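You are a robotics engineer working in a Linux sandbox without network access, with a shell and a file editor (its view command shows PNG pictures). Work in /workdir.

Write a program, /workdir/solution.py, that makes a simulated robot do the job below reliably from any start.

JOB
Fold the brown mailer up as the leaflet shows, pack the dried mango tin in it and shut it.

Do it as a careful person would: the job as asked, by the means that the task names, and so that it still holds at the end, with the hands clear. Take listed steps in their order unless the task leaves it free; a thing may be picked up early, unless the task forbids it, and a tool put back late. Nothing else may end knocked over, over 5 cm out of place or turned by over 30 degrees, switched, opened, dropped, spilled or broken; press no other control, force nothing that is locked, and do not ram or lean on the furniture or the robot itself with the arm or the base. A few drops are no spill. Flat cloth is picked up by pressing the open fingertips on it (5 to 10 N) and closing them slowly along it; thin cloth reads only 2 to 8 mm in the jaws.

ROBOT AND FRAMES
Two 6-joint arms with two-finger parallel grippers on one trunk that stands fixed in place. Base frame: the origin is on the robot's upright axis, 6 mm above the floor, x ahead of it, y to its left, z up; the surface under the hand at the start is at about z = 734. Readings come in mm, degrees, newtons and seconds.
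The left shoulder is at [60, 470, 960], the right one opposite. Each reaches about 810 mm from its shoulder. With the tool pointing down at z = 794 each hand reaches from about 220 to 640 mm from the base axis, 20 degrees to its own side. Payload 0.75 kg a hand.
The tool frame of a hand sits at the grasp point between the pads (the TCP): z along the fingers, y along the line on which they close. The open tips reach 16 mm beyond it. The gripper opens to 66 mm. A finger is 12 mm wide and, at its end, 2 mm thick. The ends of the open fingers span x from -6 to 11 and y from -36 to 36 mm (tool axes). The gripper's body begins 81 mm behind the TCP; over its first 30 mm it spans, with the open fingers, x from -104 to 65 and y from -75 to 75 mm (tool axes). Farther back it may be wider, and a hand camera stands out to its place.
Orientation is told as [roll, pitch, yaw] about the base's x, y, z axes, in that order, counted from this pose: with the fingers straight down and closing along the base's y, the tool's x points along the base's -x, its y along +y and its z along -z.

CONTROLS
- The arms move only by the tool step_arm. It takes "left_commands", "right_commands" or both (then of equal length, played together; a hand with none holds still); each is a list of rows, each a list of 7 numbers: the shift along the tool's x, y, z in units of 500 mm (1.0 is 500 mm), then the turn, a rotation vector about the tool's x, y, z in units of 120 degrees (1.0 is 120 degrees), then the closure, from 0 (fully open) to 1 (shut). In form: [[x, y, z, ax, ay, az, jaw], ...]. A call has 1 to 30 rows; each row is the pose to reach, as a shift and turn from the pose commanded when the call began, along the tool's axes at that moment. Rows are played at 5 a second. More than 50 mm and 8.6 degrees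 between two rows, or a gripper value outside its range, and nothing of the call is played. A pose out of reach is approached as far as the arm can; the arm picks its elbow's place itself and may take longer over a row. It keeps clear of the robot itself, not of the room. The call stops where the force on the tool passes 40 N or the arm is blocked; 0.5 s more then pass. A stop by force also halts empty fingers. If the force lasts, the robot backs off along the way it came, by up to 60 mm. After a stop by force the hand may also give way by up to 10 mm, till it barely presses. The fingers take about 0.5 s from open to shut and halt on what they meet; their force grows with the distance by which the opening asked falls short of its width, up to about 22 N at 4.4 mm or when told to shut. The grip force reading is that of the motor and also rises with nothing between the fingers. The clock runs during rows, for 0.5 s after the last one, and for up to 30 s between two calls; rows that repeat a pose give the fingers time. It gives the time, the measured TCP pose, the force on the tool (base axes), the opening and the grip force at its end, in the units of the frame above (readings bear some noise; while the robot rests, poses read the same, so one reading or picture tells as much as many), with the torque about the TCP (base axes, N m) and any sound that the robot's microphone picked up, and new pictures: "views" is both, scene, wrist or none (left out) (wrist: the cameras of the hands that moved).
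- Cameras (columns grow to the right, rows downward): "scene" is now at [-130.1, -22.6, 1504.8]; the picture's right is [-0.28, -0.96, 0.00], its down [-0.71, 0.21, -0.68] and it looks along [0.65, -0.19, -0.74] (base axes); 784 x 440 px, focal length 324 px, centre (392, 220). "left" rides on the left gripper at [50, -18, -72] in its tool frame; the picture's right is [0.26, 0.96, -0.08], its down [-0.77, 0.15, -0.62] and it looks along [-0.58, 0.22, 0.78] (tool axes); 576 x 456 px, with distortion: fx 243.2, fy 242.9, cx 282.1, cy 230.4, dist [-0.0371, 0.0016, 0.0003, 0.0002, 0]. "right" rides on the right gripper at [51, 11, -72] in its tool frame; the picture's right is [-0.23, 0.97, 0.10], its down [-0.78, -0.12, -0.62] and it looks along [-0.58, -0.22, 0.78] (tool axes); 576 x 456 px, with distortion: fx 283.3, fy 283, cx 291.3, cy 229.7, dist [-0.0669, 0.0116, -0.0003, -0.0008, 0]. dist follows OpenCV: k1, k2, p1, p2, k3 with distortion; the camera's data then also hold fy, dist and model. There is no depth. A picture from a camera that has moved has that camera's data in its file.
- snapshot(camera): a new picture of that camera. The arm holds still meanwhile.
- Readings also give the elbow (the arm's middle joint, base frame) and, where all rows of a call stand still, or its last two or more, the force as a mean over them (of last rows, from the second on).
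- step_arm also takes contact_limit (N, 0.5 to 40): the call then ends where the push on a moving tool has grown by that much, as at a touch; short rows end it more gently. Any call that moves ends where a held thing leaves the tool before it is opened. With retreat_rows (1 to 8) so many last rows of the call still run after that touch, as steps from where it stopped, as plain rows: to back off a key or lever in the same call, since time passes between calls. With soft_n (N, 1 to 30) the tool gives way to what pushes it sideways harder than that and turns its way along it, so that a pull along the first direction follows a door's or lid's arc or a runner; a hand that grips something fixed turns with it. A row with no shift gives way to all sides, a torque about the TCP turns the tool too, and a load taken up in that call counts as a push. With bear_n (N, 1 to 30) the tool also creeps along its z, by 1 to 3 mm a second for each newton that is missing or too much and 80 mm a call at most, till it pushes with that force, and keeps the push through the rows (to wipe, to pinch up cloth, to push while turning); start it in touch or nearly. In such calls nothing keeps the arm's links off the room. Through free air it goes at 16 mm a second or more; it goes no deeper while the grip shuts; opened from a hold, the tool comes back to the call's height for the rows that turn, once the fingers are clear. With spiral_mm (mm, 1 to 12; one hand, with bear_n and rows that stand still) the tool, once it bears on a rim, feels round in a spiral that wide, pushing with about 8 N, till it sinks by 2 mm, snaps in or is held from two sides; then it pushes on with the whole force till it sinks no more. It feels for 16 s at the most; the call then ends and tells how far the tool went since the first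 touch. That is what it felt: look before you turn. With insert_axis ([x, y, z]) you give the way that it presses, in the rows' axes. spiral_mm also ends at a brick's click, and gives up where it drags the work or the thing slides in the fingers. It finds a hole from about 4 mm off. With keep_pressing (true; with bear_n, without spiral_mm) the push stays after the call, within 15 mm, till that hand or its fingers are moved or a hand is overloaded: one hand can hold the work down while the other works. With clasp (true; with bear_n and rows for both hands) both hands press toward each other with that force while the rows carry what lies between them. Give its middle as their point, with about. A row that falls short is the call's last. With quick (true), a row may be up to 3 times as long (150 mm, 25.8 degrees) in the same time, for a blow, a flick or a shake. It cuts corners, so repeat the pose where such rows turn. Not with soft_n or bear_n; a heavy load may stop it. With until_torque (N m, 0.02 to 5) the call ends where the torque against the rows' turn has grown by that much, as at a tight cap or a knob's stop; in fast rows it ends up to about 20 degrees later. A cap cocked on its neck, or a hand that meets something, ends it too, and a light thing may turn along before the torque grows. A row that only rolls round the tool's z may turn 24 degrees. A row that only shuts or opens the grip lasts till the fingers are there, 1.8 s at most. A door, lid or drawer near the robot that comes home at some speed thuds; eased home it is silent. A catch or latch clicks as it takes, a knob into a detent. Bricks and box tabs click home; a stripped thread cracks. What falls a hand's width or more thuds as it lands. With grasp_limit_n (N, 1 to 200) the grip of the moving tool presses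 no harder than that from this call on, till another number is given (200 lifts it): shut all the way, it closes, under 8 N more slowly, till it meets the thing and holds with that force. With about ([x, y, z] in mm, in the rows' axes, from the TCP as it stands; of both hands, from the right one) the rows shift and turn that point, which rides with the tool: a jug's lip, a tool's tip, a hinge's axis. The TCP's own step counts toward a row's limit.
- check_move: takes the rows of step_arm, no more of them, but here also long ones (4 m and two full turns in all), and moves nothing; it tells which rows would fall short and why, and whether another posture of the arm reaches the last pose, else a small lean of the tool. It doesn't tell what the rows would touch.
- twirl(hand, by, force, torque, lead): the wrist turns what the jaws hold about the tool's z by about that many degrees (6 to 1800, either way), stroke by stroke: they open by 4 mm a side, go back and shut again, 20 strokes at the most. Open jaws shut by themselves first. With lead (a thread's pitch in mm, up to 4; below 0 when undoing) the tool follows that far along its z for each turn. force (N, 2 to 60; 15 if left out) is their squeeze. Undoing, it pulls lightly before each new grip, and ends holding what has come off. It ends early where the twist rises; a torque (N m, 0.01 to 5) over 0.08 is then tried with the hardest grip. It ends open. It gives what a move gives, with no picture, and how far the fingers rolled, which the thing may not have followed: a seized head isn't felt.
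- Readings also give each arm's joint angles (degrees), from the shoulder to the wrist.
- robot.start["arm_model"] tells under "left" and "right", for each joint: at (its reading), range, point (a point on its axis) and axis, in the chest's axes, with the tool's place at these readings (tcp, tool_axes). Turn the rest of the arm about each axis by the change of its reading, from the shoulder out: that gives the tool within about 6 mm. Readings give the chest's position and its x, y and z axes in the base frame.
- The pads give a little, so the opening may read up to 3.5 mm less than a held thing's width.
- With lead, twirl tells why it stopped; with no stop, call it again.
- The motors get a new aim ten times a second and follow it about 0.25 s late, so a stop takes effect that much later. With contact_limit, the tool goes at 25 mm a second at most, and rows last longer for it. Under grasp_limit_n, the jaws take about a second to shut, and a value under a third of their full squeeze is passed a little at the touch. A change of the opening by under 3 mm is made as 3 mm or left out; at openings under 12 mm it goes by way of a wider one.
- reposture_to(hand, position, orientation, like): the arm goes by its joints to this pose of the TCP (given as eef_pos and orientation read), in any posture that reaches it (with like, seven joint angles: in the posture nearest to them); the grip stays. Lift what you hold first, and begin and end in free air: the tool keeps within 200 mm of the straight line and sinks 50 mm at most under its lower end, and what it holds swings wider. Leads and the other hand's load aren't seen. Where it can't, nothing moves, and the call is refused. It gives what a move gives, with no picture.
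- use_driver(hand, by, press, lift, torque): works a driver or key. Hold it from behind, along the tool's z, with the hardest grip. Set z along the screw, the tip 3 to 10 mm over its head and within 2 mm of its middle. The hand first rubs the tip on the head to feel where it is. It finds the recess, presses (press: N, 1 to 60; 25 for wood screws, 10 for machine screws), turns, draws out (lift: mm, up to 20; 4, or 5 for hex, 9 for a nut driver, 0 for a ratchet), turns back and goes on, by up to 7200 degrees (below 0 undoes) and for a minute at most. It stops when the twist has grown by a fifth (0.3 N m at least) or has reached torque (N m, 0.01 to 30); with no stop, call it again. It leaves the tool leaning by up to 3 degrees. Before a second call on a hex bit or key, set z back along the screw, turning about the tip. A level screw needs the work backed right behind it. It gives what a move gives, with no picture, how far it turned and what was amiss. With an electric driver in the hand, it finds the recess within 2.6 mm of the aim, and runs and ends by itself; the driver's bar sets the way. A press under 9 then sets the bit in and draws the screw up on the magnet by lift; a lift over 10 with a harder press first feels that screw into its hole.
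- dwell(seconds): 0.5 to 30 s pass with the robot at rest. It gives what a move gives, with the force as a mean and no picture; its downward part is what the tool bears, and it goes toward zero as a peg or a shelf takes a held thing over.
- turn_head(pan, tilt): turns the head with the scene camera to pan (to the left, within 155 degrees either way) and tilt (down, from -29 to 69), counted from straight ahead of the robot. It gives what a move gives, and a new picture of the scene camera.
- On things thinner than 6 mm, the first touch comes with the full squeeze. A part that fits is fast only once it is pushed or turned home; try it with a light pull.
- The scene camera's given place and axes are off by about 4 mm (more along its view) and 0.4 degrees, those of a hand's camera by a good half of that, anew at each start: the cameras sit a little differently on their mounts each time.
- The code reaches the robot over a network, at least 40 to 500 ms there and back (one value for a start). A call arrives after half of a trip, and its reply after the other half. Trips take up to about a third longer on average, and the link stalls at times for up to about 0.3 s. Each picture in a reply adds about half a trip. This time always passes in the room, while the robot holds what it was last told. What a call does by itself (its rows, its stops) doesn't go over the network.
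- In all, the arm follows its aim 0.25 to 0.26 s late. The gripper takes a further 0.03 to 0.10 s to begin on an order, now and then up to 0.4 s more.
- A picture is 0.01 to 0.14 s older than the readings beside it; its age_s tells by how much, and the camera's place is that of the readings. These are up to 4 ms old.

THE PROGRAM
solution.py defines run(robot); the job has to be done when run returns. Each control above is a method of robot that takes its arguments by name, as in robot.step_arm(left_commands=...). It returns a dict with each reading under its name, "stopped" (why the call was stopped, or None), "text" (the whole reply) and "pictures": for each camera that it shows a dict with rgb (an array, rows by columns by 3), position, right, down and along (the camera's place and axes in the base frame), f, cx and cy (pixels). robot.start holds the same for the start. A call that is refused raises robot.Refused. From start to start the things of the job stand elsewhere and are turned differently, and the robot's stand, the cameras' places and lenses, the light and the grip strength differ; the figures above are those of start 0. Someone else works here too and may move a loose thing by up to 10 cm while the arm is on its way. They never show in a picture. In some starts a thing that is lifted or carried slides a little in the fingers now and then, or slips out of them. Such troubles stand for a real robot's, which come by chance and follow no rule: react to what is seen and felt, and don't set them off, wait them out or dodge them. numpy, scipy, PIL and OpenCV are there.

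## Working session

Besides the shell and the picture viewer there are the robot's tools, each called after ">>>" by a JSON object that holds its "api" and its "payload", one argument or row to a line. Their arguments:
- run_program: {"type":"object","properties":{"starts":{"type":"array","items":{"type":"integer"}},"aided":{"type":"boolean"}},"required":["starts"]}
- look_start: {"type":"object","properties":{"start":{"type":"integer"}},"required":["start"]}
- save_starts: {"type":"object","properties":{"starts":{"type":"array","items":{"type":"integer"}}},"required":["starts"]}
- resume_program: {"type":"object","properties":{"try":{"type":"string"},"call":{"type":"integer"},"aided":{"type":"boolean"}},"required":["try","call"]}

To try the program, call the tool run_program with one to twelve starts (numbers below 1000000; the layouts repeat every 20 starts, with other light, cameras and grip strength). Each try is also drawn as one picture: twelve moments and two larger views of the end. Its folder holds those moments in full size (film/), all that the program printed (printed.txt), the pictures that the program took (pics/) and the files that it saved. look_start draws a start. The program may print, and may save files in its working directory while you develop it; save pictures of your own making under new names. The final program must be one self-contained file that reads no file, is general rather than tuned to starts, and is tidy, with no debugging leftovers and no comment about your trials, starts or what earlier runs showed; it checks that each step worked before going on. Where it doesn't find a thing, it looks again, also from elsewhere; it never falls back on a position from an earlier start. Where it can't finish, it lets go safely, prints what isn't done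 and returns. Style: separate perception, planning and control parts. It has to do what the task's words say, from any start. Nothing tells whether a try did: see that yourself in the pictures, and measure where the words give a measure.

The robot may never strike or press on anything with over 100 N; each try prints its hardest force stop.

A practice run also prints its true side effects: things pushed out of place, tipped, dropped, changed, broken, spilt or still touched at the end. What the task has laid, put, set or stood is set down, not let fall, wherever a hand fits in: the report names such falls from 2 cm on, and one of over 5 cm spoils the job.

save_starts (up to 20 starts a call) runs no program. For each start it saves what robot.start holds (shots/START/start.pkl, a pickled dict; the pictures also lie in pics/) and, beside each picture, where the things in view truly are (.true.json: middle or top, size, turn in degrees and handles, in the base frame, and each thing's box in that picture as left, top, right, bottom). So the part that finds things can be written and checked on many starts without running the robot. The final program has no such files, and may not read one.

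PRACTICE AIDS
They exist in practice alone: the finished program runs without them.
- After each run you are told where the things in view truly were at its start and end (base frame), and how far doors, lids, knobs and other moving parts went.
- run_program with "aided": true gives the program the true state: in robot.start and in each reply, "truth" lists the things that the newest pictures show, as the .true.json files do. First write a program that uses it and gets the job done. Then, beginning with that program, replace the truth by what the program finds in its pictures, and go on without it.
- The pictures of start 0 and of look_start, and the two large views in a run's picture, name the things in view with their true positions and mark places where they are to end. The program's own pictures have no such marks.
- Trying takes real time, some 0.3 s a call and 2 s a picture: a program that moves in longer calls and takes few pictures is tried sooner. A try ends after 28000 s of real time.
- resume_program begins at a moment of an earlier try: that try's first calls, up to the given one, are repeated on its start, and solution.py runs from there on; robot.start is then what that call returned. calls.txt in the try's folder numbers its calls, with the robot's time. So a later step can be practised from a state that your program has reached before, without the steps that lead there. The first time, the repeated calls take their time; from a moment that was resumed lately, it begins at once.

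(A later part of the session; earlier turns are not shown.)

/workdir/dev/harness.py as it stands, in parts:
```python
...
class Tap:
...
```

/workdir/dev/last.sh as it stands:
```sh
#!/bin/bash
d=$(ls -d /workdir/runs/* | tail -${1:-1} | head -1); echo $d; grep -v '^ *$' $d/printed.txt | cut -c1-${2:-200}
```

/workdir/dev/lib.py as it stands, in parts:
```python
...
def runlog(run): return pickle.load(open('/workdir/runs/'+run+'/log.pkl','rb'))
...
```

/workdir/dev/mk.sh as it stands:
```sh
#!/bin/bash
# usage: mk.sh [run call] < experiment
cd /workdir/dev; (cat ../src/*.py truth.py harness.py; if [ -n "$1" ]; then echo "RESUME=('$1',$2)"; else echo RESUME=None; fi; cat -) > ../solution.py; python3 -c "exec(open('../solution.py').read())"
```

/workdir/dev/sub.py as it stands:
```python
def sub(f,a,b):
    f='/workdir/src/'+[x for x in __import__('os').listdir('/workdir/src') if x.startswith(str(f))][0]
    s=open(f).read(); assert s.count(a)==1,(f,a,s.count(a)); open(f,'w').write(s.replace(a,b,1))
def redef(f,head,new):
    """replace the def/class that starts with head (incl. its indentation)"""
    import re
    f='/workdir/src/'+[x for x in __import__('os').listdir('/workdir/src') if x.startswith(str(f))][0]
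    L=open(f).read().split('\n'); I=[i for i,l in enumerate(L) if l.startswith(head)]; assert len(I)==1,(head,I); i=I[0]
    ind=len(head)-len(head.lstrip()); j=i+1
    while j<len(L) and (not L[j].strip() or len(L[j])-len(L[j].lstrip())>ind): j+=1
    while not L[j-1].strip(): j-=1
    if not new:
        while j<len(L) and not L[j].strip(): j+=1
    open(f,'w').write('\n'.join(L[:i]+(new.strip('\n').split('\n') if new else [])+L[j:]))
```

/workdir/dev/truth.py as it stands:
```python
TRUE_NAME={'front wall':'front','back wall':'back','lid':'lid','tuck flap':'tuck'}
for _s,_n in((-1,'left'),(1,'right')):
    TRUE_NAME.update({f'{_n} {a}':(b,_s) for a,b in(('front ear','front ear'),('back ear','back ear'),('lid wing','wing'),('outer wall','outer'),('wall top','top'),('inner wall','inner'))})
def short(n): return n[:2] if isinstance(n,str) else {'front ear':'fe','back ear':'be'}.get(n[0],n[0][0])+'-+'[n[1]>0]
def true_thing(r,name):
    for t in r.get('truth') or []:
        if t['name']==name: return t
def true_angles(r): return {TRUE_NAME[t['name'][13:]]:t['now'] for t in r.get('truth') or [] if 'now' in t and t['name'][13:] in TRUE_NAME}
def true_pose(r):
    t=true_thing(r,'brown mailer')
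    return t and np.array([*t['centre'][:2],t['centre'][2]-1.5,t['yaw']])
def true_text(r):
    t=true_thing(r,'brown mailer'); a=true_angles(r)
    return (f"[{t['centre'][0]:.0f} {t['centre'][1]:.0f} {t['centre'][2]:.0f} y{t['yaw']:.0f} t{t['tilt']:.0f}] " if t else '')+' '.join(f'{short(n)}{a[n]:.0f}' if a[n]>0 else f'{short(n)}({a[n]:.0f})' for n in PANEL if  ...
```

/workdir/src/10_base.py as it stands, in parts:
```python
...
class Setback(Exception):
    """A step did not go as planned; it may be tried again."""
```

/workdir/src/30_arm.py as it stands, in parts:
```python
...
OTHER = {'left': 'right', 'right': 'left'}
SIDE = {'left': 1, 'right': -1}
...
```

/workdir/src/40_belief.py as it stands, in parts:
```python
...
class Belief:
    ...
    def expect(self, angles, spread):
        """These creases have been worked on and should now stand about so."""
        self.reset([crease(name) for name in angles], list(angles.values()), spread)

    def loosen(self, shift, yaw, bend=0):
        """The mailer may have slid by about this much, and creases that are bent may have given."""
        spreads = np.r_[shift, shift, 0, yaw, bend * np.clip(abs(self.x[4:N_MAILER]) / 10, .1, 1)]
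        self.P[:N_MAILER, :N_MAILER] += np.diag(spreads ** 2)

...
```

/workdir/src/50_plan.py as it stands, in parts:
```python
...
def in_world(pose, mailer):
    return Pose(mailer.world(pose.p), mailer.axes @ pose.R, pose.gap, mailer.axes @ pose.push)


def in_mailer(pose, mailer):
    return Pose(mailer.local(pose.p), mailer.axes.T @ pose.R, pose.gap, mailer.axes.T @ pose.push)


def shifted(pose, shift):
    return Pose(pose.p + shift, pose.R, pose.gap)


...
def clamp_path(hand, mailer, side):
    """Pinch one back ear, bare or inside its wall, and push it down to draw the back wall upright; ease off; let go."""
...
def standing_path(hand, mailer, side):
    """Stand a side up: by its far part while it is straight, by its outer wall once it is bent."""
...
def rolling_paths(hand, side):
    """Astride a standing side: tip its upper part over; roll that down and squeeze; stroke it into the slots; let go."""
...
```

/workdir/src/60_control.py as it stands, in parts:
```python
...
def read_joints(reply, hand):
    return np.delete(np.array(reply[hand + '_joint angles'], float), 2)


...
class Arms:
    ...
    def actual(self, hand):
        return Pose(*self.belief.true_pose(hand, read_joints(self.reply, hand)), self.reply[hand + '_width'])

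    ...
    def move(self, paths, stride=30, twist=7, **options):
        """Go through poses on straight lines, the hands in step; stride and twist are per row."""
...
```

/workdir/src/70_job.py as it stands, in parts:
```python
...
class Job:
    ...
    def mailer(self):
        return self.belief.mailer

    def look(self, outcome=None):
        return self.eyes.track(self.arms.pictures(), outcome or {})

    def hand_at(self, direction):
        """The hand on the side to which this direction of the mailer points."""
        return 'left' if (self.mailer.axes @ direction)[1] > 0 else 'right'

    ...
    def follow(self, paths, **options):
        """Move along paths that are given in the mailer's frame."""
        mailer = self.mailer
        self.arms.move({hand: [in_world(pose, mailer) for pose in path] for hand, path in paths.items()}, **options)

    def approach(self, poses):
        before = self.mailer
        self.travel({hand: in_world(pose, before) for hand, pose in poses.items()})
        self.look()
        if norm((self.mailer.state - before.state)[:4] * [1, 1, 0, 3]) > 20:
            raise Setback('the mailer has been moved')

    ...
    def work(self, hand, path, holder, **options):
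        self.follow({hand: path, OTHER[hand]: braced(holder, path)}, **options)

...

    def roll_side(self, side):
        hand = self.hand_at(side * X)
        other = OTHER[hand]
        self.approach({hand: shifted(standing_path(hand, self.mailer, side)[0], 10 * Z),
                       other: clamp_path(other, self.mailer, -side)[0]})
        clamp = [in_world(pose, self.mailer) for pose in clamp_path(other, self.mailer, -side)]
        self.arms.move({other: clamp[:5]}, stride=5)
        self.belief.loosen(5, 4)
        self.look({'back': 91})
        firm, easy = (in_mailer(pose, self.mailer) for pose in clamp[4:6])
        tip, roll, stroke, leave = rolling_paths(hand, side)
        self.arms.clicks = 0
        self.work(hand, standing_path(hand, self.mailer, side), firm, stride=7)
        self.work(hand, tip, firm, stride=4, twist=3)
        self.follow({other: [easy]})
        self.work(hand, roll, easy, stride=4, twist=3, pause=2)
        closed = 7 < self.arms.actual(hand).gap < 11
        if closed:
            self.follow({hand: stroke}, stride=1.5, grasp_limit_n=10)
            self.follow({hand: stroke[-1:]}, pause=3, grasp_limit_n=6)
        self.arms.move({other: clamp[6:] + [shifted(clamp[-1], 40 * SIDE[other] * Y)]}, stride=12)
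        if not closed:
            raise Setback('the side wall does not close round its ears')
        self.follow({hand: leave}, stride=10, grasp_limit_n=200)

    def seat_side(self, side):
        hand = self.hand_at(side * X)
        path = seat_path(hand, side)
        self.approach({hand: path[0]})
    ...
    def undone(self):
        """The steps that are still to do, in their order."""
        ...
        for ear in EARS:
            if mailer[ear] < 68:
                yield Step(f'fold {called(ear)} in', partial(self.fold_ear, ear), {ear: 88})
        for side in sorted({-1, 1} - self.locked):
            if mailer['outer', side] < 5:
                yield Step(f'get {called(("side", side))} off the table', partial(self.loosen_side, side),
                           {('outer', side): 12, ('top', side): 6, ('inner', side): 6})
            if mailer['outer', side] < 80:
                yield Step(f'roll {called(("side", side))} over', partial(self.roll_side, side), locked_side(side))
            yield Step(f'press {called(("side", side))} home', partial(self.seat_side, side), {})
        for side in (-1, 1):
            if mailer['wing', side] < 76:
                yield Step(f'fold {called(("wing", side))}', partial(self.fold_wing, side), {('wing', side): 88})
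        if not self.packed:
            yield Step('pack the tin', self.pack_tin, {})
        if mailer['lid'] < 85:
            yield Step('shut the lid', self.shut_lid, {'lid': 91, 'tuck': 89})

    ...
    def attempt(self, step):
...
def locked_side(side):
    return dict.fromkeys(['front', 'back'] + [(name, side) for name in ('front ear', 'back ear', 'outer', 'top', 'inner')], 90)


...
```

```bash
cd /workdir && cat src/55_choose.py && grep -n "def expect" -A14 src/40_belief.py && grep -n "def loosen" -A8 src/40_belief.py && grep -n "def scan" -A24 src/40_belief.py
```

```text
# ======================================================================================
# Planning: choosing among poses and places.  A cost of 0 is roomy; one of 100 is tight.
# ======================================================================================
BLANK_MIDDLE = np.array([0, 55., 0])


def lack(distance, margin):
    return np.maximum(margin - distance, 0) ** 2


def thinned(points, spacing=10):
    return points[np.unique(np.round(points / spacing), axis=0, return_index=True)[1]]


def body(hand, pose):
    return hand_points(hand, round(pose.gap)) @ pose.R.T + pose.p


def strain(hand, p, R):
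    """The cost of nearing the joints' limits, a straight wrist or a straight arm."""
    q, spare = solve_joints(hand, p, R)
    room = np.minimum(q - JOINT_LOW, JOINT_HIGH - q)
    return lack(room * [1, 3, 1, .5, 1, 1], 15).sum(-1) + lack(abs(q[..., 4]), 18) + lack(spare, 15)


def crowding(hand, pose, points, margin, fingers=True):
    """The cost of a hand's nearing these points."""
    points = (points - pose.p) @ pose.R
    points = points[(abs(points - [-20, 0, -125]) < np.add([88, 76, 125], margin)).all(1)]
    boxes = hand_boxes(hand, round(pose.gap))[0 if fingers else 8:]
    return lack(box_distance(points, boxes).min(), margin) if len(points) else 0.


def slid(mailer, shift, yaw):
    """The mailer shifted, and turned about the middle of its blank."""
    turned = mailer.placed(0, 0, mailer.yaw + yaw)
    return mailer.placed(*(mailer.world(BLANK_MIDDLE) + shift - turned.world(BLANK_MIDDLE))[:2], turned.yaw)


class Planner:
    def __init__(self, belief):
        self.belief = belief

    def tin_points(self, place=None):
        place = self.belief.tin if place is None else place
        if place is None:
            return np.zeros((0, 3))
        return on_table(place, self.belief.x[2], grid(np.linspace(-.5, .5, 7), [-.5, 0, .5], [0, .5, 1]) * TIN)

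    def room(self, hand, pose):
        """The cost of a hand's nearing the table, the robot's deck or the leaflet."""
        points, height, site = body(hand, pose), self.belief.x[2], self.belief.site
        cost = lack(points[32:, 2].min() - height, 12) + lack(box_distance(points, DECK).min(), 20)
        return cost + (lack(site.from_leaflet(points, height).min(), 25) if site else 0)

    def effort(self, hand, poses):
        return max(strain(hand, pose.p, pose.R) + self.room(hand, pose) for pose in poses)

    def footing(self, mailer):
        """The cost of the mailer's nearing the leaflet or the table's edge."""
        site, rim = self.belief.site, mailer.locate(EDGE_PANEL[::4], EDGE_POINT[::4])
        inland = site.inland(rim)
        return (lack(site.from_leaflet(rim, mailer.origin[2]).min(), 20) + lack(inland, 20).mean() / 20
                + lack(inland[EDGE_PANEL[::4] == 0].min(), 20) / 10)

    def route(self, hand, start, goal, obstacles):
        """Poses between which the arm can swing by its joints from start to goal."""
        lifts = [Z * up + Y * SIDE[hand] * out for up, out in ((0, 0), (45, 0), (20, 70), (100, 20), (160, 100))]
        stops = [shifted(pose, lift) for pose in (start, goal) for lift in lifts]

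        @lru_cache(maxsize=None)
        def leg(first, second):
            a, b, total = stops[first], stops[second], 0
            (qa, _), (qb, _) = solve_joints(hand, a.p, a.R), solve_joints(hand, b.p, b.R)
            for share in np.linspace(0, 1, int(norm(b.p - a.p) / 15 + norm(qb - qa) / 15) + 2)[1:-1]:
                chain = Chain(hand, qa + (qb - qa) * share)
                pose = Pose(chain.tip, chain.R, a.gap + (b.gap - a.gap) * share)
                total += (self.room(hand, pose) + crowding(hand, pose, obstacles, 20) + 1
                          + lack(body(hand, pose)[:, 2].min() - self.belief.x[2], 12))
            return total + strain(hand, b.p, b.R) / 10 * (first != second)

        last = len(lifts)
        way = min(([0, i, last + k, last] for i, k in product(range(last), repeat=2)),
                  key=lambda way: sum(map(leg, way, way[1:])) + 3 * len(set(way)))
        return [stops[k] for k in dict.fromkeys(way)][1:]

    def holder(self, hand, spots, states, other_poses):
        """How to press on one of these spots, clear of the other hand and of the card as it moves."""
        mailer = states[0]
        other = thinned(np.vstack([body(OTHER[hand], in_world(pose, mailer)) for pose in other_poses]))
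        card = thinned(np.vstack([state.surface() for state in states] + [self.tin_points()]))
        card = card[card[:, 2] > mailer.origin[2] + 10]

        def cost(pose):
            pose = in_world(pose, mailer)
            return (self.effort(hand, [pose, shifted(pose, HOVER * Z)]) + crowding(hand, pose, other, 30) / 4
                    + crowding(hand, pose, card, 16) / 2)

        options = [Pose(np.r_[spot, CARD + 1], attitude(hand, -mailer.yaw, lean, back), 0, -HOLD * Z)
                   for spot, lean, back in product(spots, (40, 30, 20, 10, 0), (0, 15))]
        return min(options, key=cost)

    def drag(self, goal):
        """The next stroke that slides the flat blank toward goal: a spot for each hand, and the blank's states."""
        mailer = self.belief.mailer
        shift, yaw = goal.world(BLANK_MIDDLE) - mailer.world(BLANK_MIDDLE), wrap(goal.yaw - mailer.yaw)
        spots = np.vstack([grid([-55, 0, 55], [-30, 30, 83, 135, 195], [CARD + 1]),
                           grid([-117, 117], [-30, 30], [CARD + 1]), grid([-55, 55], [-84], [CARD + 1])])
        apart, options = norm(spots[:, None] - spots, axis=-1), []
        for share, angle in product((1, .5, 0), {np.clip(yaw, -most, most) for most in (110, 80, 50, 25, 0)}):
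            states = [slid(mailer, shift * share * t, angle * t) for t in np.linspace(0, 1, 13)]
            cost = max(map(self.footing, states[1:])) - share * norm(shift) - 2 * abs(angle)
            single = {hand: np.array([self.effort(hand, [drag_pose(hand, state, spot) for state in states[::6]])
                                      + sum(lack(self.belief.site.inland(state.world(spot)), 30) for state in states[::6])
                                      for spot in spots]) for hand in HANDS}
            y = np.array([state.world(spots)[:, 1] for state in states])
            pairs = (single['left'][:, None] + single['right'] + lack((y[:, :, None] - y[:, None]).min(0), 80)
                     + lack(apart, 170) / 50 + abs(apart - 200) / 50)
            left, right = np.unravel_index(pairs.argmin(), pairs.shape)
            options.append((cost + pairs.min(), {'left': spots[left], 'right': spots[right]}, states))
            for hand in HANDS if angle == 0 else ():
                alone = single[hand] + norm(spots - BLANK_MIDDLE, axis=1) / 20
                options.append((cost + alone.min() + 30, {hand: spots[alone.argmin()]}, states))
        return min((option for option in options if norm(option[2][-1].state - mailer.state) > 1),
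                   key=lambda option: option[0])[1:]

    def station(self, mailer, yaws, middle, trials):
        """Where the mailer should lie, near one of these yaws, for the hands to take the trial poses."""
        def cost(x, y, yaw):
            state = centred(x, y, yaw)
            return (self.footing(state) + abs(wrap(yaw - mailer.yaw)) / 3
                    + norm([(x - 370) / 25, y / 15, wrap(yaw, 90) / 4]) ** 2
                    + sum(self.effort(hand, [shifted(in_world(pose, state), dx * X) for dx in (-12, 12)])
                          + lack(self.belief.site.inland(state.world(pose.p)), 30) for hand, pose in trials(state)))

        def centred(x, y, yaw):
            return mailer.placed(*(np.array([x, y]) - mailer.placed(0, 0, yaw).world(middle)[:2]), yaw)

        places = grid(np.arange(270, 460, 20), np.arange(-75, 76, 25), np.add.outer(yaws, [-16, -8, 0, 8, 16]).ravel())
        return centred(*min(places, key=lambda place: cost(*place)))

    def tin_grips(self, places):
        """The ways of holding the tin at each of these places in turn, cheapest first: cost, hand, poses."""
        options = []
        for hand, flip, lean in product(HANDS, (0, 180), (-20, 0, 10, 20, 30)):
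            poses = [tin_grip(hand, place + flip * Z, self.belief.x[2], lean) for place in places]
            rolls = [solve_joints(hand, pose.p, pose.R)[0][5] for pose in poses]
            cost = self.effort(hand, poses + [shifted(pose, 70 * Z) for pose in poses])
            options.append((cost + abs(lean) / 5 + np.abs(rolls).max() / 30 + lack(-np.ptp(rolls), -150), hand, flip, lean))
        return min(options)

    def parking(self, states, trials, box):
        """A place for the tin, out of the way of this work and fit to take it into the box; None if it is there."""
        site, tin, height = self.belief.site, self.belief.tin, self.belief.x[2]
        busy = [slid(a, (b.world(BLANK_MIDDLE) - a.world(BLANK_MIDDLE)) * t, wrap(b.yaw - a.yaw) * r).surface()
                for a, b in zip(states, states[1:]) for t, r in grid(np.linspace(0, 1, 4), np.linspace(0, 1, 7))]
        busy = thinned(np.vstack(busy + [body(hand, pose) for hand, pose in trials]), 25)
        busy = busy[busy[:, 2] < height + 70]

        def cost(place):
            corners = tin_corners(place, height)
            near = box_distance((busy - np.r_[place[:2], height]) @ about(Z, place[2]), TIN_BOX).min()
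            return (lack(near, 40) / 4 + lack(site.inland(corners).min(), 45) / 4
                    + lack(site.from_leaflet(corners, height).min(), 30))

        def handling(place):
            return min(self.tin_grips([place, box + flip * Z])[0] for flip in (0, 180))

        if cost(tin) - lack(site.inland(tin_corners(tin, height)).min(), 45) / 4 + handling(tin) < 60:
            return None
        places = grid(np.arange(230, 620, 25), np.arange(-500, 501, 25), tin[2] + np.arange(-90, 90, 22.5))
        places = places[(site.inland(places) > 40) & (norm((places - box)[:, :2], axis=1) > 220)]
        costs = np.array([cost(place) + norm((place - tin) / [25, 25, 15]) for place in places])
        return places[min(np.argsort(costs)[:40], key=lambda k: costs[k] + handling(places[k])
                          + self.tin_grips([tin, places[k]])[0])]


def drag_pose(hand, mailer, spot):
    return Pose(mailer.world(spot), attitude(hand, lean=35), 0, -12 * Z)


def crosswise_trials(mailer):
    back = 'left' if mailer.axes[1, 1] > 0 else 'right'
    return [(back, spatula(back, Y, np.array([0, v, 2]))) for v in (278, 20)] + [
        (OTHER[back], spatula(OTHER[back], -Y, np.array([0, v, 2]))) for v in (-122, -20)] + [
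        (OTHER[back], Pose(np.array([0, 160, 4]), attitude(OTHER[back], -mailer.yaw, 40)))]


def lengthwise_trials(mailer):
    return [(hand, spatula(hand, -SIDE[hand] * X, np.array([-SIDE[hand] * u, v, z]), gap, lean=lean, back=back))
            for hand in HANDS for u, v, z, gap, lean, back in (
                (214, 0, 2, OPEN, 54, 0), (125, -70, 15, 0, 45, 0), (55, 40, 15, 0, 50, 0), (90, -15, 20, 0, 0, 15))]


def drag_paths(spots, states):
    """Each hand presses on its spot, pulls along against the table's friction and keeps the blank taut."""
    paths, middle = {}, np.mean(list(spots.values()), 0)
    for hand, spot in spots.items():
        paths[hand] = [drag_pose(hand, b, spot)._replace(
            push=4 * unit(b.world(spot) - a.world(spot)) + b.axes @ unit(spot - middle) * 1.5 - 12 * Z)
            for a, b in zip(states, states[1:])]
    return paths


46:    def expect(self, angles, spread):
47-        """These creases have been worked on and should now stand about so."""
48-        self.reset([crease(name) for name in angles], list(angles.values()), spread)
49-
50-    def loosen(self, shift, yaw, bend=0):
51-        """The mailer may have slid by about this much, and creases that are bent may have given."""
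52-        spreads = np.r_[shift, shift, 0, yaw, bend * np.clip(abs(self.x[4:N_MAILER]) / 10, .1, 1)]
53-        self.P[:N_MAILER, :N_MAILER] += np.diag(spreads ** 2)
54-
55-    def arm_error(self, hand, q):
56-        known, basis = error_basis(hand, q)
57-        return known + basis @ self.x[self.part[hand]]
58-
59-    def true_pose(self, hand, q):
60-        chain, error = Chain(hand, q), self.arm_error(hand, q)
50:    def loosen(self, shift, yaw, bend=0):
51-        """The mailer may have slid by about this much, and creases that are bent may have given."""
52-        spreads = np.r_[shift, shift, 0, yaw, bend * np.clip(abs(self.x[4:N_MAILER]) / 10, .1, 1)]
53-        self.P[:N_MAILER, :N_MAILER] += np.diag(spreads ** 2)
54-
55-    def arm_error(self, hand, q):
56-        known, basis = error_basis(hand, q)
57-        return known + basis @ self.x[self.part[hand]]
58-
267:    def scan(self, name):
268-        """Move a crease to another angle if the pictures clearly prefer that; the top of a side wall has two."""
269-        names = [('top', name[1]), ('inner', name[1])] if name[0] in ('top', 'inner') else [name]
270-        mailer, angles = self.arrange(), np.arange(-40 if PANELS[PANEL[name]].parent else 0, 115, 2.)
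271-        scores = [self.score(mailer.bent(dict.fromkeys(names, angle))) for angle in angles]
272-        best = angles[np.argmax(scores)]
273-        better = max(scores) > self.score(mailer) + 8
274-        if better:
275-            self.y[[crease(name) for name in names]] = best
276-            self.suppose(dict.fromkeys(names, best), 3)
277-            self.refine((.5, .2, 0, 0))
278-        return better
279-
280-    def refine(self, scales=(1, .6, .35, .2, .1, 0, 0)):
281-        stiffness = np.linalg.inv(self.spread)
282-        for scale in scales:
283-            mailer, parts = self.arrange(), []
284-            for k, view in enumerate(self.views):
285-                edges = Edges(view, mailer)
286-                if len(edges.points):
287-                    J = np.zeros((len(edges.points), len(self.y)))
288-                    J[:, :N_MAILER], J[:, N_MAILER + 6 * k:N_MAILER + 6 * k + 6] = edges.jacobian(view, mailer)
289-                    noise = np.hypot(.4, np.where(edges.rim, .4, 1.) * norm(edges.gain, axis=1))
290-                    slack = scale * np.minimum(np.sqrt(dot(J @ self.spread, J)), 16)
291-                    parts.append((J, noise, slack, edges.rim, *edges.search(view, 2.5 * (slack + noise) + 1)))
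```

```bash
cd /workdir && python3 - <<'E'
exec(open('/workdir/dev/sub.py').read())
redef('70','    def roll_side','''    def roll_side(self, side):
        hand = self.hand_at(side * X)
        other = OTHER[hand]
        self.approach({hand: shifted(standing_path(hand, self.mailer, side)[0], 10 * Z),
                       other: clamp_path(other, self.mailer, -side)[0]})
        *clamp, firm, easy, free, away = [in_world(pose, self.mailer) for pose in clamp_path(other, self.mailer, -side)]
        self.arms.move({other: clamp + [firm]}, stride=5)
        self.belief.loosen(5, 4)
        self.look({'back': 91})
        tip, roll, stroke, leave = rolling_paths(hand, side)
        self.arms.clicks = 0
        self.work(hand, standing_path(hand, self.mailer, side), in_mailer(firm, self.mailer), stride=7)
        self.work(hand, tip, in_mailer(firm, self.mailer), stride=4, twist=3)
        self.arms.move({other: [easy]})
        self.belief.expect({('front ear', side): 89, ('back ear', side): 89}, 1.5)
        self.belief.expect({('outer', side): 87, ('top', side): 76, ('inner', side): self.mailer['inner', side] + 8}, 4.5)
        self.belief.loosen(10, 7)
        self.look()
        self.work(hand, roll, in_mailer(easy, self.mailer), stride=4, twist=3, pause=2)
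        closed = 7 < self.arms.actual(hand).gap < 11
        if closed:
            self.follow({hand: stroke}, stride=1.5, grasp_limit_n=10)
            self.follow({hand: stroke[-1:]}, pause=3, grasp_limit_n=6)
        self.arms.move({other: [free, away, shifted(away, 40 * SIDE[other] * Y)]}, stride=12)
        if not closed:
            raise Setback('the side wall does not close round its ears')
        self.follow({hand: leave}, stride=10, grasp_limit_n=200)
''')
sub('70',"partial(self.roll_side, side), locked_side(side))","partial(self.roll_side, side),\n                           dict.fromkeys(['back', ('outer', side), ('top', side), ('inner', side)], 90))")
E
dev/mk.sh 071_start5 150 <<'E'
def main(j):
    Tap.verbose=1
    for _ in range(2):
        s=next(j.undone())
        if 'wing' in s.name: break
        j.attempt(s)
E
```

```text
(no output)
```

>>> {"api": "resume_program", "payload": {
  "try": "071_start5",
  "call": 150,
  "aided": true
}}

```text
start 5: the program ran to its end; ended at 562 s after 21 calls; force stops 0; side effects: none; picture: runs/086_start5/film.png
truly, at the start (base frame, mm): brown mailer middle [377.0, 143.0, 748.0], turned -20.0 degrees; dried mango tin middle [458.0, -100.0, 763.0], turned -47.0 degrees; brown mailer inside top [378.0, 147.0, 749.0], turned -20.0 degrees; brown mailer lid middle [432.0, 298.0, 748.0], turned to -0.0 degrees (shut 90.0, open 0.0); brown mailer tuck flap middle [458.0, 371.0, 748.0], turned to -0.0 degrees (shut 90.0, open 0.0); brown mailer left lid wing middle [340.0, 332.0, 748.0], turned to 0.0 degrees (shut 90.0, open 0.0); brown mailer back wall middle [405.0, 221.0, 748.0], turned to -0.0 degrees (shut 90.0, open 0.0); brown mailer right lid wing middle [526.0, 266.0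, 748.0], turned to 0.0 degrees (shut 90.0, open 0.0); brown mailer left back ear middle [299.0, 257.0, 748.0], turned to 0.0 degrees (shut 90.0, open 0.0); brown mailer right back ear middle [510.0, 182.0, 748.0], turned to 0.0 degrees (shut 90.0, open 0.0); brown mailer left outer wall middle [266.0, 182.0, 748.0], turned to -0.0 degrees (shut 90.0, open 0.0); brown mailer right outer wall middle [488.0, 103.0, 748.0], turned to -0.0 degrees (shut 90.0, open 0.0); brown mailer left wall top middle [238.0, 192.0, 748.0], turned to -0.0 degrees (shut 90.0, open 0.0); brown mailer front wall middle [349.0, 65.0, 748.0], turned to 0.0 degrees (shut 90.0, open 0.0); brown mailer right wall top middle [516.0, 93.0, 748.0], turned to 0.0 degrees (shut 90.0, open 0.0); brown mailer left inner wall middle [211.0, 202.0, 748.0], turned to -0.0 degrees (shut 90.0, open 0.0)
truly, at the end (base frame, mm): brown mailer middle [374.0, -12.0, 748.0], turned -91.0 degrees; dried mango tin middle [552.0, -303.0, 763.0], turned -6.0 degrees; brown mailer inside top [378.0, -12.0, 749.0], turned -91.0 degrees; brown mailer right lid wing middle [440.0, -112.0, 856.0], turned to 0.3 degrees (shut 90.0, open 0.0); brown mailer left lid wing middle [443.0, 86.0, 856.0], turned to -0.0 degrees (shut 90.0, open 0.0); brown mailer left wall top middle [375.0, 76.0, 801.0], turned to 93.0 degrees (shut 90.0, open 0.0); brown mailer right inner wall middle [371.0, -189.0, 749.0], turned to -0.0 degrees (shut 90.0, open 0.0); brown mailer right front ear middle [340.0, -99.0, 774.0], turned to 89.1 degrees (shut 90.0, open 0.0); brown mailer right wall top middle [371.0, -159.0, 749.0], turned to 0.0 degrees (shut 90.0, open 0.0); brown mailer left outer wall middle [375.0, 79.0, 775.0], turned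 to 89.5 degrees (shut 90.0, open 0.0); brown mailer left front ear middle [343.0, 76.0, 774.0], turned to 89.5 degrees (shut 90.0, open 0.0); brown mailer right back ear middle [405.0, -101.0, 774.0], turned to 87.1 degrees (shut 90.0, open 0.0); brown mailer left inner wall middle [375.0, 72.0, 775.0], turned to 86.2 degrees (shut 90.0, open 0.0); brown mailer right outer wall middle [372.0, -130.0, 748.0], turned to 0.6 degrees (shut 90.0, open 0.0); brown mailer left back ear middle [407.0, 75.0, 774.0], turned to 89.5 degrees (shut 90.0, open 0.0); brown mailer tuck flap middle [438.0, -13.0, 927.0], turned to 48.8 degrees (shut 90.0, open 0.0)
truly, parts that move: brown mailer lid turns from 90 (shut) to 0 (open) degrees: -0 at the start, -14.8 to -0 on the way, -9.4 at the end; brown mailer tuck flap turns from 90 (shut) to 0 (open) degrees: -0 at the start, -0 to 48.9 on the way, 48.8 at the end; brown mailer left lid wing turns from 90 (shut) to 0 (open) degrees: 0 at the start, 0 to 0.2 on the way, -0 at the end; brown mailer back wall turns from 90 (shut) to 0 (open) degrees: -0 at the start, -0 to 92.5 on the way, 88.7 at the end; brown mailer right lid wing turns from 90 (shut) to 0 (open) degrees: 0 at the start, 0 to 0.3 on the way, 0.3 at the end; brown mailer left back ear turns from 90 (shut) to 0 (open) degrees: 0 at the start, 0 to 90 on the way, 89.5 at the end; brown mailer right back ear turns from 90 (shut) to 0 (open) degrees: 0 at the start, 0 to 89 on the way, 87.1 at the end; brown mailer left outer wall turns from 90 (shut) to 0 (open) degrees: -0 at the start, -0 to 90.5 on the way, 89.5 at the end
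```

```bash
cd /workdir && dev/last.sh 1 230
```

```text
/workdir/runs/086_start5
STEP #150 476s roll the left side over
#151 482s l(-227,-20,17)e(-1,0,1)w7 F(-1,-4,2) r(105,31,81)e(-1,-1,0)w36 F(-1,0,2) | [366 -11 748 y-89 t0] fr89 ba71 li(-9) tu49 o-17 fe+89 be+87
#152 483s look q0.89 [367 -9 747 y-88] fr89 ba71 li(-9) tu49 fe-86 be-90 o-16 fe+91 be+90 | [366 -11 748 y-89 t0] fr89 ba71 li(-9) tu49 o-17 fe+89 be+87
#153 489s r(88,22,20)e(0,-3,-3)w2 F(-2,0,14) | [368 -11 748 y-90 t0] fr89 ba92 li(-15) fe-90 o-17 fe+89 be+89
#154 490s look q0.85 [369 -8 747 y-90] fr89 ba88 li(-9) tu49 fe-86 be-90 o-16 i-2 fe+91 be+90 | [368 -11 748 y-90 t0] fr89 ba92 li(-15) fe-90 o-17 fe+89 be+89
#155 498s l(-95,-22,70)e(0,-2,-1)w7 F(-5,-3,3) r(88,21,19)e(-1,-3,-4)w2 F(2,-1,10) | [368 -11 748 y-90 t0] ba92 fe-90 be-90 o-89 t-6 i-4 fe+89 be+89
#156 503s l(-93,-18,30)e(-2,2,0)w50 F(0,1,5) r(88,21,19)e(-1,-3,-4)w2 F(-1,1,12) | [368 -11 748 y-90 t0] fr89 ba92 fe-90 be-90 o-90 t-68 i-28 fe+89 be+89
#157 504s r(87,23,21)e(-1,-3,-1)w2 F(1,0,-5) | [368 -11 748 y-90 t0] fr89 ba89 fe-90 be-90 o-90 t-72 i-26 fe+89 be+89
#158 506s look q0.70 [369 -8 747 y-89] fr89 ba88 li(-9) tu49 fe-89 be-89 o-89 t-75 i-9 fe+91 be+90 | [368 -11 748 y-90 t0] fr89 ba89 fe-90 o-90 t-73 i-25 fe+89 be+89
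#159 511s l(-91,-12,14)e(1,2,2)w8 F(-4,-2,6) r(88,24,22)e(0,-1,0)w2 F(0,0,-4) | [372 -11 748 y-90 t0] fr89 ba89 fe-90 o-90 t-73 i-108 fe+89 be+88
   ! 160 heard: click, click
#160 513s l(-92,-13,4)e(0,-1,-2)w9 F(0,0,20) | [371 -11 748 y-90 t0] fr89 ba89 li(-15) fe-90 o-90 t-81 i-99 fe+89 be+88
#161 515s l(-92,-13,4)e(0,-1,-2)w9 F(-1,-2,20) | [371 -11 748 y-90 t0] fr89 ba89 li(-15) fe-90 o-90 t-81 i-99 fe+89 be+88
#162 518s r(144,22,82)e(-2,-2,2)w36 F(-6,3,-3) | [371 -11 748 y-90 t0] fr89 ba89 fe-90 o-90 t-81 i-99 fe+89 be+87
#163 523s l(-115,-19,95)e(-3,1,-1)w66 F(7,4,-2) | [374 -12 748 y-91 t0] fr89 li(-9) fe-90 o-90 t-81 i-98 fe+89 be+87
#164 527s l(-200,9,176)e(0,0,4)w66 F(3,6,-1) r(196,3,176)e(0,0,3)w66 F(-4,5,-2) | [374 -12 748 y-91 t0] li(-9) tu49 fe-90 o-90 t-81 i-98 fe+89 be+87
#165 528s look q0.86 [374 -10 747 y-91] fr90 ba88 li(-9) tu49 fe-88 be-88 o-90 t-94 i-95 fe+90 be+88 | [374 -12 748 y-91 t0] tu49 fe-90 be-90 o-90 t-81 i-98 fe+89 be+87
  => [374 -12 748 y-91 t0] tu49 fe-90 be-90 o-90 t-81 i-98 fe+89 be+87 WRONG t-94
STEP #165 528s press the left side home
#166 548s l(-83,2,79)e(-3,2,-1)w0 F(-2,-1,2) | [374 -12 748 y-91 t0] fr89 ba89 li(-9) tu49 fe-90 be-90 o-90 t-81 i-98 fe+89 be+87
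#167 549s look q0.84 [374 -10 747 y-91] fr90 ba88 li(-9) tu49 fe-85 be-88 o-90 t-94 i-94 fe+91 be+88 | [374 -12 748 y-91 t0] fr89 ba89 li(-9) tu49 fe-90 be-90 o-90 t-81 i-98 fe+89 be+87
#168 554s l(-81,1,56)e(-1,1,1)w0 F(-4,-3,31) | [374 -12 748 y-91 t0] fr89 ba89 li(-9) tu49 fe-90 be-90 o-90 t-94 i-86 fe+89 be+87
#169 557s l(-81,2,80)e(-1,2,0)w0 F(0,2,-5) | [374 -12 748 y-91 t0] fr89 ba89 li(-9) tu49 fe-90 be-90 o-90 t-93 i-86 fe+89 be+87
#170 560s l(-201,3,174)e(0,-1,2)w66 F(2,3,-1) r(195,7,171)e(0,-1,-2)w66 F(2,-4,0) | [374 -12 748 y-91 t0] tu49 fe-90 be-90 o-90 t-93 i-86 fe+89 be+87
#171 561s look q0.91 [374 -9 747 y-91] fr90 ba89 li(-10) tu49 fe-90 be-90 o-89 t-90 i-90 fe+88 be+87 | [374 -12 748 y-91 t0] tu49 fe-90 be-90 o-90 t-93 i-86 fe+89 be+87
  => [374 -12 748 y-91 t0] tu49 fe-90 be-90 o-90 t-93 i-86 fe+89 be+87 
```

```bash
cd /workdir && grep -v '^ *$' runs/071_start6/printed.txt | awk '/STEP #196/{p=1} p' | head -40 | cut -c1-260
```

```text
STEP #196 658s fold the left wing
   ! 199 stopped in row 2 (right hand): the force on the tool passed its limit at 49 N (the readings are from after the stop); the commanded pose is now the measured one
Trying to fold the left wing: the move was stopped in row 2 (right hand): the force on the tool passed its limit at 49 N (the readings are from after the stop); the commanded pose is now the measured one.
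#203 685s look q0.93 [357 83 743 y-78] fr91 ba90 li(-7) tu54 fe-96 be-85 w-3 o-90 t-90 i-90 fe+84 be+83 o+90 t+90 i+90 | [359 83 746 y-78 t0] fr90 ba90 li(-6) tu52 o-90 t-92 i-87 fe+90 o+90 t+93 i+86
  => [359 83 746 y-78 t0] fr90 ba90 li(-6) tu52 o-90 t-92 i-87 fe+90 o+90 t+93 i+86 
STEP #203 685s turn the tray to face the robot
#205 704s look q0.84 [357 83 743 y-78] fr91 ba90 li(-7) tu54 fe-98 be-85 w-3 o-90 t-90 i-90 fe+84 be+84 o+90 t+90 i+90 | [359 83 746 y-78 t0] fr90 ba90 li(-6) tu52 fe-90 o-90 t-92 i-87 o+90 t+93 i+86
#210 718s look q0.88 [371 5 743 y-89] fr91 ba89 li(-6) tu53 fe-98 be-86 w-3 o-91 t-90 i-90 fe+84 be+83 o+91 t+90 i+90 | [373 6 746 y-89 t0] tu52 fe-90 be-90 o-90 t-92 i-87 fe+90 be+90 o+90 t+93 i+86
  => [373 6 746 y-89 t0] tu52 fe-90 be-90 o-90 t-92 i-87 fe+90 be+90 o+90 t+93 i+86 
STEP #210 718s fold the left wing
   ! 213 stopped in row 2 (right hand): the force on the tool passed its limit at 42 N (the readings are from after the stop); the commanded pose is now the measured one
Trying to fold the left wing: the move was stopped in row 2 (right hand): the force on the tool passed its limit at 42 N (the readings are from after the stop); the commanded pose is now the measured one.
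#217 737s look q0.91 [368 86 743 y-78] fr91 ba90 li(-7) tu53 fe-99 be-85 w-2 o-91 t-90 i-90 fe+83 be+84 o+90 t+90 i+90 | [370 86 746 y-78 t0] fr90 ba90 li(-6) tu52 o-90 t-92 i-87 fe+90 o+90 t+93 i+86
  => [370 86 746 y-78 t0] fr90 ba90 li(-6) tu52 o-90 t-92 i-87 fe+90 o+90 t+93 i+86 
STEP END ['turn the tray to face the robot', 'fold the left wing', 'fold the right wing', 'pack the tin', 'shut the lid']
```

```bash
cd /workdir && cat dev/tr.py; cat dev/lib.py; sed -n 195,203p runs/071_start6/calls.txt | cut -c1-200; cat src/30_arm.py
```

```text
# tr.py run hand a b : lower/outer fingertip in the mailer's frame, per call
exec(open('/workdir/dev/lib.py').read())
run,h=sys.argv[1],sys.argv[2]; L=runlog(run)
for n in range(int(sys.argv[3]),int(sys.argv[4])+1):
    r=L[n]; B=Belief(); B.x=r['state'][0]['x']; m=B.mailer; p,R=B.true_pose(h,read_joints(r,h)); d=r['state'][1][h]; pa,Ra=B.true_pose(h,d['q'])
    print(n,len(r.get('call',(0,{}))[1].get(h+'_commands',[])),'tip',m.local(p+SIDE[h]*R[:,1]*r[h+'_width']/2).round(1),'aim',m.local(pa+SIDE[h]*Ra[:,1]*d['gap']/2).round(1),'F',(np.array(r[h+'_wrist_force'])@m.axes).round(),'q5 %.0f'%read_joints(r,h)[4],true_text(r))
# loads the sources for offline work
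import glob,pickle,json,sys,os,time
for _f in sorted(glob.glob('/workdir/src/*.py')): exec(compile(open(_f).read(),_f,'exec'))
np.set_printoptions(suppress=True,precision=2,linewidth=200)
exec(open('/workdir/dev/truth.py').read())
def overlay(view,mailer,scale=1):
    im=np.clip(view.rgb[...,::-1]*230/view.white,0,255).astype('u1').copy(); e=Edges(view,mailer)
    im=cv2.resize(im,None,fx=scale,fy=scale,interpolation=cv2.INTER_CUBIC)
    for p,r in zip(e.pixels,e.rim): cv2.circle(im,tuple(np.round((p+.5)*scale-.5).astype(int)),1,(255,0,0) if r else (0,0,255),-1)
    return im if view.name=='scene' else im[::-1,::-1].copy()
def tile(ims,cols,out='/tmp/m.png',scale=1,names=None):
    ims=[cv2.resize(i,None,fx=scale,fy=scale,interpolation=cv2.INTER_AREA) for i in ims]
    H=max(i.shape[0] for i in ims);W=max(i.shape[1] for i in ims); M=np.zeros((-(-len(ims)//cols)*H,cols*W,3),'u1')
    for k,i in enumerate(ims):
        if names: cv2.putText(i,str(names[k]),(3,14),0,.5,(0,0,255),1)
        M[k//cols*H:k//cols*H+i.shape[0],k%cols*W:k%cols*W+i.shape[1]]=i
    cv2.imwrite(out,M)
def shot(i):
    s=pickle.load(open(f'/workdir/shots/{i}/start.pkl','rb')); t=json.load(open(f'/workdir/shots/{i}/pics/000_scene.true.json'))
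    s['truth']=t if isinstance(t,list) else t['things']; return s
def loadpic(f):
    p=json.load(open(f[:-4]+'.json')); p={k:(np.array(v) if isinstance(v,list) else v) for k,v in p.items()}
    p['rgb']=cv2.imread(f)[...,::-1].copy(); return p
@lru_cache(4)
def runlog(run): return pickle.load(open('/workdir/runs/'+run+'/log.pkl','rb'))
def reply(run,n):
    d='/workdir/runs/'+run; L=runlog(run); r=dict(L[n]); r['pictures']={c:loadpic(sorted(glob.glob(f'{d}/pics/*_{c}.png'),key=lambda f:int(os.path.basename(f).split('_')[0]))[-sum(c in L[k]['pics'] for k in L if k>=n)]) for c in r['pics']}; return r
def job_at(run,n):
    """the job as it was after call n had been dealt with"""
    g={}; src=open('/workdir/dev/harness.py').read(); i=src.index('def restore'); k=src.index('def run')
    from copy import deepcopy; globals()['deepcopy']=deepcopy; exec(src[i:k],globals())
    r=reply(run,n)
    class R: start=r
    j=Job(R); restore(j,pickle.load(open('/workdir/runs/'+run+'/log.pkl','rb')),n); return j
exec(open('/workdir/dev/truth.py').read())
def clearance(hand,pose,mailer,skip=()):
    """nearest card to fingers and to body; pose in the mailer's frame"""
    own=mailer.unplaced(); k=np.r_[FACE_PANEL,EDGE_PANEL]; pts=own.locate(k,np.vstack([FACE_POINT,EDGE_POINT]))
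    keep=~np.isin(k,[PANEL[n] for n in skip])&(pts[:,2]>6); k=k[keep]; q=(pts[keep]-pose.p)@pose.R; B=hand_boxes(hand,round(pose.gap)); out=''
    for name,b in (('fing',B[:8]),('body',B[8:])):
        d=box_distance(q,b); i=d.argmin(); out+=f' {name} {d[i]:.0f} {short(list(PANEL)[k[i]])}'
    return out
195 657.5 s step_arm
196 658.5 s step_arm
197 669.7 s step_arm
198 674.1 s step_arm
199 675.7 s step_arm
200 678.1 s step_arm
201 680.4 s step_arm
202 683.9 s step_arm
203 685.0 s step_arm
# ======================================================================================
# Model of the arms
# ======================================================================================
HANDS = ('left', 'right')
OTHER = {'left': 'right', 'right': 'left'}
SIDE = {'left': 1, 'right': -1}
SHOULDER = {hand: np.array([60.1, 470 * SIDE[hand], 959.9]) for hand in HANDS}
UPPER_ARM, FOREARM, HAND_LENGTH = np.array([60., 0, 300]), 300., 199.7
JOINT_LOW, JOINT_HIGH = np.array([-175, -104, 2, -175, -105, -175]), np.array([175, 70, 178, 175, 126, 175])
TIP = np.array([3.4, 0, 16.5])
OPEN = 66.
DECK = np.array([[[-300, -600, 840], [155, 600, 895]]], float)

Pose = namedtuple('Pose', 'p R gap push', defaults=(0., np.zeros(3)))
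Pose.__doc__ = 'A hand: the point between its fingertips, its axes, its opening, the force it exerts.'


class Chain:
    """The links of one arm at the joint angles q."""

    def __init__(self, hand, q):
        s = -SIDE[hand]
        steps = turn([s * q[0] * Z, q[1] * Y, q[2] * Y, s * q[3] * Z, q[4] * Y, s * q[5] * Z])
        frames = [steps[0]]
        for step in steps[1:]:
            frames.append(frames[-1] @ step)
        self.upper, self.fore, self.R = frames[1], frames[2], frames[5]
        self.elbow = SHOULDER[hand] + self.upper @ UPPER_ARM
        self.wrist = self.elbow + self.fore[:, 2] * FOREARM
        self.tcp = self.wrist + self.R[:, 2] * HAND_LENGTH
        self.tip = self.tcp + self.R @ TIP
        self.axes = apply(np.array(frames), [s * Z, Y, Y, s * Z, Y, s * Z])
        joints = np.array([SHOULDER[hand]] * 2 + [self.elbow] + [self.wrist] * 3)
        self.levers = np.cross(self.axes, self.tip - joints)


def solve_joints(hand, tip, R):
    """Joint angles for fingertip poses, and how far each is from the end of the arm's reach."""
    s, upper, crank = -SIDE[hand], norm(UPPER_ARM), atan2(UPPER_ARM[0], UPPER_ARM[2])
    wrist = tip - R @ (TIP + Z * HAND_LENGTH) - SHOULDER[hand]
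    span = norm(wrist, axis=-1)
    waist, slope = atan2(wrist[..., 1], wrist[..., 0]), acos(wrist[..., 2] / span)
    near = acos((upper ** 2 + span ** 2 - FOREARM ** 2) / (2 * upper * span))
    far = acos((FOREARM ** 2 + span ** 2 - upper ** 2) / (2 * FOREARM * span))
    W = np.swapaxes(about(Z, waist) @ about(Y, slope + far), -1, -2) @ R
    q = [s * waist, slope - near - crank, near + far + crank, s * atan2(W[..., 1, 2], W[..., 0, 2]),
         acos(W[..., 2, 2]), s * atan2(W[..., 2, 1], -W[..., 2, 0])]
    return np.stack(q, -1), upper + FOREARM - span


def flipped_wrist(q):
    return wrap(q * [1, 1, 1, 1, -1, 1] + [0, 0, 0, 180, 0, 180])


@lru_cache(maxsize=512)
def hand_boxes(hand, gap):
    """Boxes round a hand, as low and high corners from its fingertips: fingers first, camera last."""
    slices = [(-8, 8, 9, -16, 0), (-15, 12, 16, -32, -16), (-22, 18, 22, -50, -32), (-30, 26, 25, -96, -50)]
    boxes = [[(x0, min(s * gap / 2, s * (gap / 2 + thick)), z0), (x1, max(s * gap / 2, s * (gap / 2 + thick)), z1)]
             for x0, x1, thick, z0, z1 in slices for s in (-1, 1)]
    eye = -15 * SIDE[hand]
    boxes += [[(-26, -76, -128), (24, 76, -94)], [(-44, -22, -165), (22, 22, -96)],
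              [(-32, -32, -250), (30, 32, -160)], [(-108, -23, -158), (-44, 23, -102)],
              [(24, eye - 20, -118), (66, eye + 20, -82)]]
    return np.array(boxes, float)


@lru_cache(maxsize=512)
def hand_points(hand, gap):
    """Points on the outside of a hand, from its fingertips: 32 on the fingers, then the body."""
    rings = [(-5, 5, 2, 0), (-13, 10, 11, -22), (-21, 17, 22, -47), (-30, 26, 25, -73)]
    fingers = [(x, s * (gap / 2 + y), z)
               for x0, x1, thick, z in rings for s in (-1, 1) for x in (x0, x1) for y in (0, thick)]
    body = [grid(*(np.linspace(a, b, int((b - a) / 30) + 2) for a, b in zip(*box)))
            for box in hand_boxes(hand, gap)[8:]]
    return np.vstack([fingers] + body)


def box_distance(points, boxes):
    """The distance from each point to the nearest box; below zero inside."""
    beyond = np.maximum(boxes[:, 0] - points[..., None, :], points[..., None, :] - boxes[:, 1])
    return (norm(np.maximum(beyond, 0), axis=-1) + np.minimum(beyond.max(-1), 0)).min(-1)


def box_hides(eye, points, boxes):
    """Whether any box lies between the eye and each point."""
    way = (points - eye)[:, None, None] + 1e-9
    cuts = (boxes - eye) / way
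    return (np.maximum(cuts.min(2).max(-1), 0) < np.minimum(cuts.max(2).min(-1), 1)).any(1)
```

```bash
cd /workdir && python3 dev/tr.py 071_start6 right 196 201 | cut -c1-200; python3 - <<'E'
exec(open('/workdir/dev/lib.py').read())
L=runlog('071_start6')
for n in range(196,201):
    print(n,[k for k in L[n]['call'][1]], len(L[n]['call'][1].get('right_commands',[])), read_joints(L[n],'right'), read_joints(L[n],'left'))
print(np.array(L[198]['call'][1]['right_commands'])[::3]*[500,500,500,120,120,120,1])
print(np.array(L[199]['call'][1]['right_commands'])*[500,500,500,120,120,120,1])
E
```

```text
196 1 tip [199.5  -3.4 174.9] aim [198.9  -0.9 172. ] F [-4.  5. -2.] q5 50 [365 4 746 y-89 t0] tu52 fe-90 be-90 o-90 t-92 i-87 fe+90 be+90 o+90 t+93 i+86
197 0 tip [199.5  -3.4 174.9] aim [198.9  -0.9 172. ] F [-3.  5. -2.] q5 50 [365 4 746 y-89 t0] ba89 li(-10) tu52 fe-90 be-90 o-90 t-92 i-87 fe+90 o+90 t+93
198 17 tip [-1.8  5.8 57.5] aim [-1.8  5.8 57.5] F [12. -4. 25.] q5 27 [371 85 746 y-84 t0] fr90 ba90 li(-5) tu52 be-90 w-2 t-92 fe+91 be+90 o+91 t+94 i+86
199 2 tip [-2.6  7.5 59.2] aim [-2.6  7.5 59.2] F [-1.  0.  2.] q5 27 [370 86 746 y-84 t0] fr90 ba90 li(-6) tu52 be-90 t-92 fe+90 be+90 o+90 t+93 i+86
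200 0 tip [-2.9  7.7 59.3] aim [-2.6  7.5 59.2] F [-3.  2.  0.] q5 27 [370 86 746 y-84 t0] fr90 ba90 li(-6) tu52 be-90 t-92 fe+90 be+90 o+90 t+93 i+86
201 7 tip [ 16.   -7.  117.1] aim [ 16.1  -5.7 118.7] F [-6.  3. -4.] q5 32 [370 86 746 y-84 t0] fr90 li(-6) tu52 be-90 o-90 t-92 fe+90 be+90 o+90 t+93 i+86
196 ['views', 'left_commands', 'right_commands'] 1 [ 30.6   1.1 119.5  40.8  50.  -65.4] [ 28.9   1.3 119.   41.9  52.4 -67.5]
197 ['left_commands'] 0 [ 30.6   1.1 119.5  40.8  50.  -65.4] [ 18.7  30.8 105.5  77.1  53.9 -37. ]
198 ['right_commands'] 17 [ 58.2  36.   89.   -3.9  27.2 -27.5] [ 18.4  30.8 105.4  77.2  53.9 -36.9]
199 ['right_commands'] 2 [ 58.1  36.   88.7  -3.9  27.3 -27.3] [ 18.4  30.8 105.4  77.2  53.9 -36.9]
200 ['left_commands'] 0 [ 58.1  36.   88.7  -3.9  27.2 -27.2] [ 12.9  23.4 107.8  71.2  58.9 -32.5]
[[-15.74   1.28 -24.8    0.06  -0.8    0.02   0.  ]
 [-37.85  14.93 -97.29   0.61  -0.37   0.38   0.  ]
 [-35.47 -18.51  -8.44   6.75   6.8   -1.45   0.3 ]
 [-36.05 -29.6   72.64  12.81  10.58  -8.02   0.6 ]
 [-35.37 -19.39 155.3   16.72  11.4  -17.71   0.9 ]
 [-63.51  -2.14 219.63  17.13  11.36 -21.36   1.  ]]
[[11.82 14.06 11.11 -1.65  1.85  0.17  1.  ]
 [19.61 24.79 20.29 -2.79  3.24  0.    1.  ]]
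```

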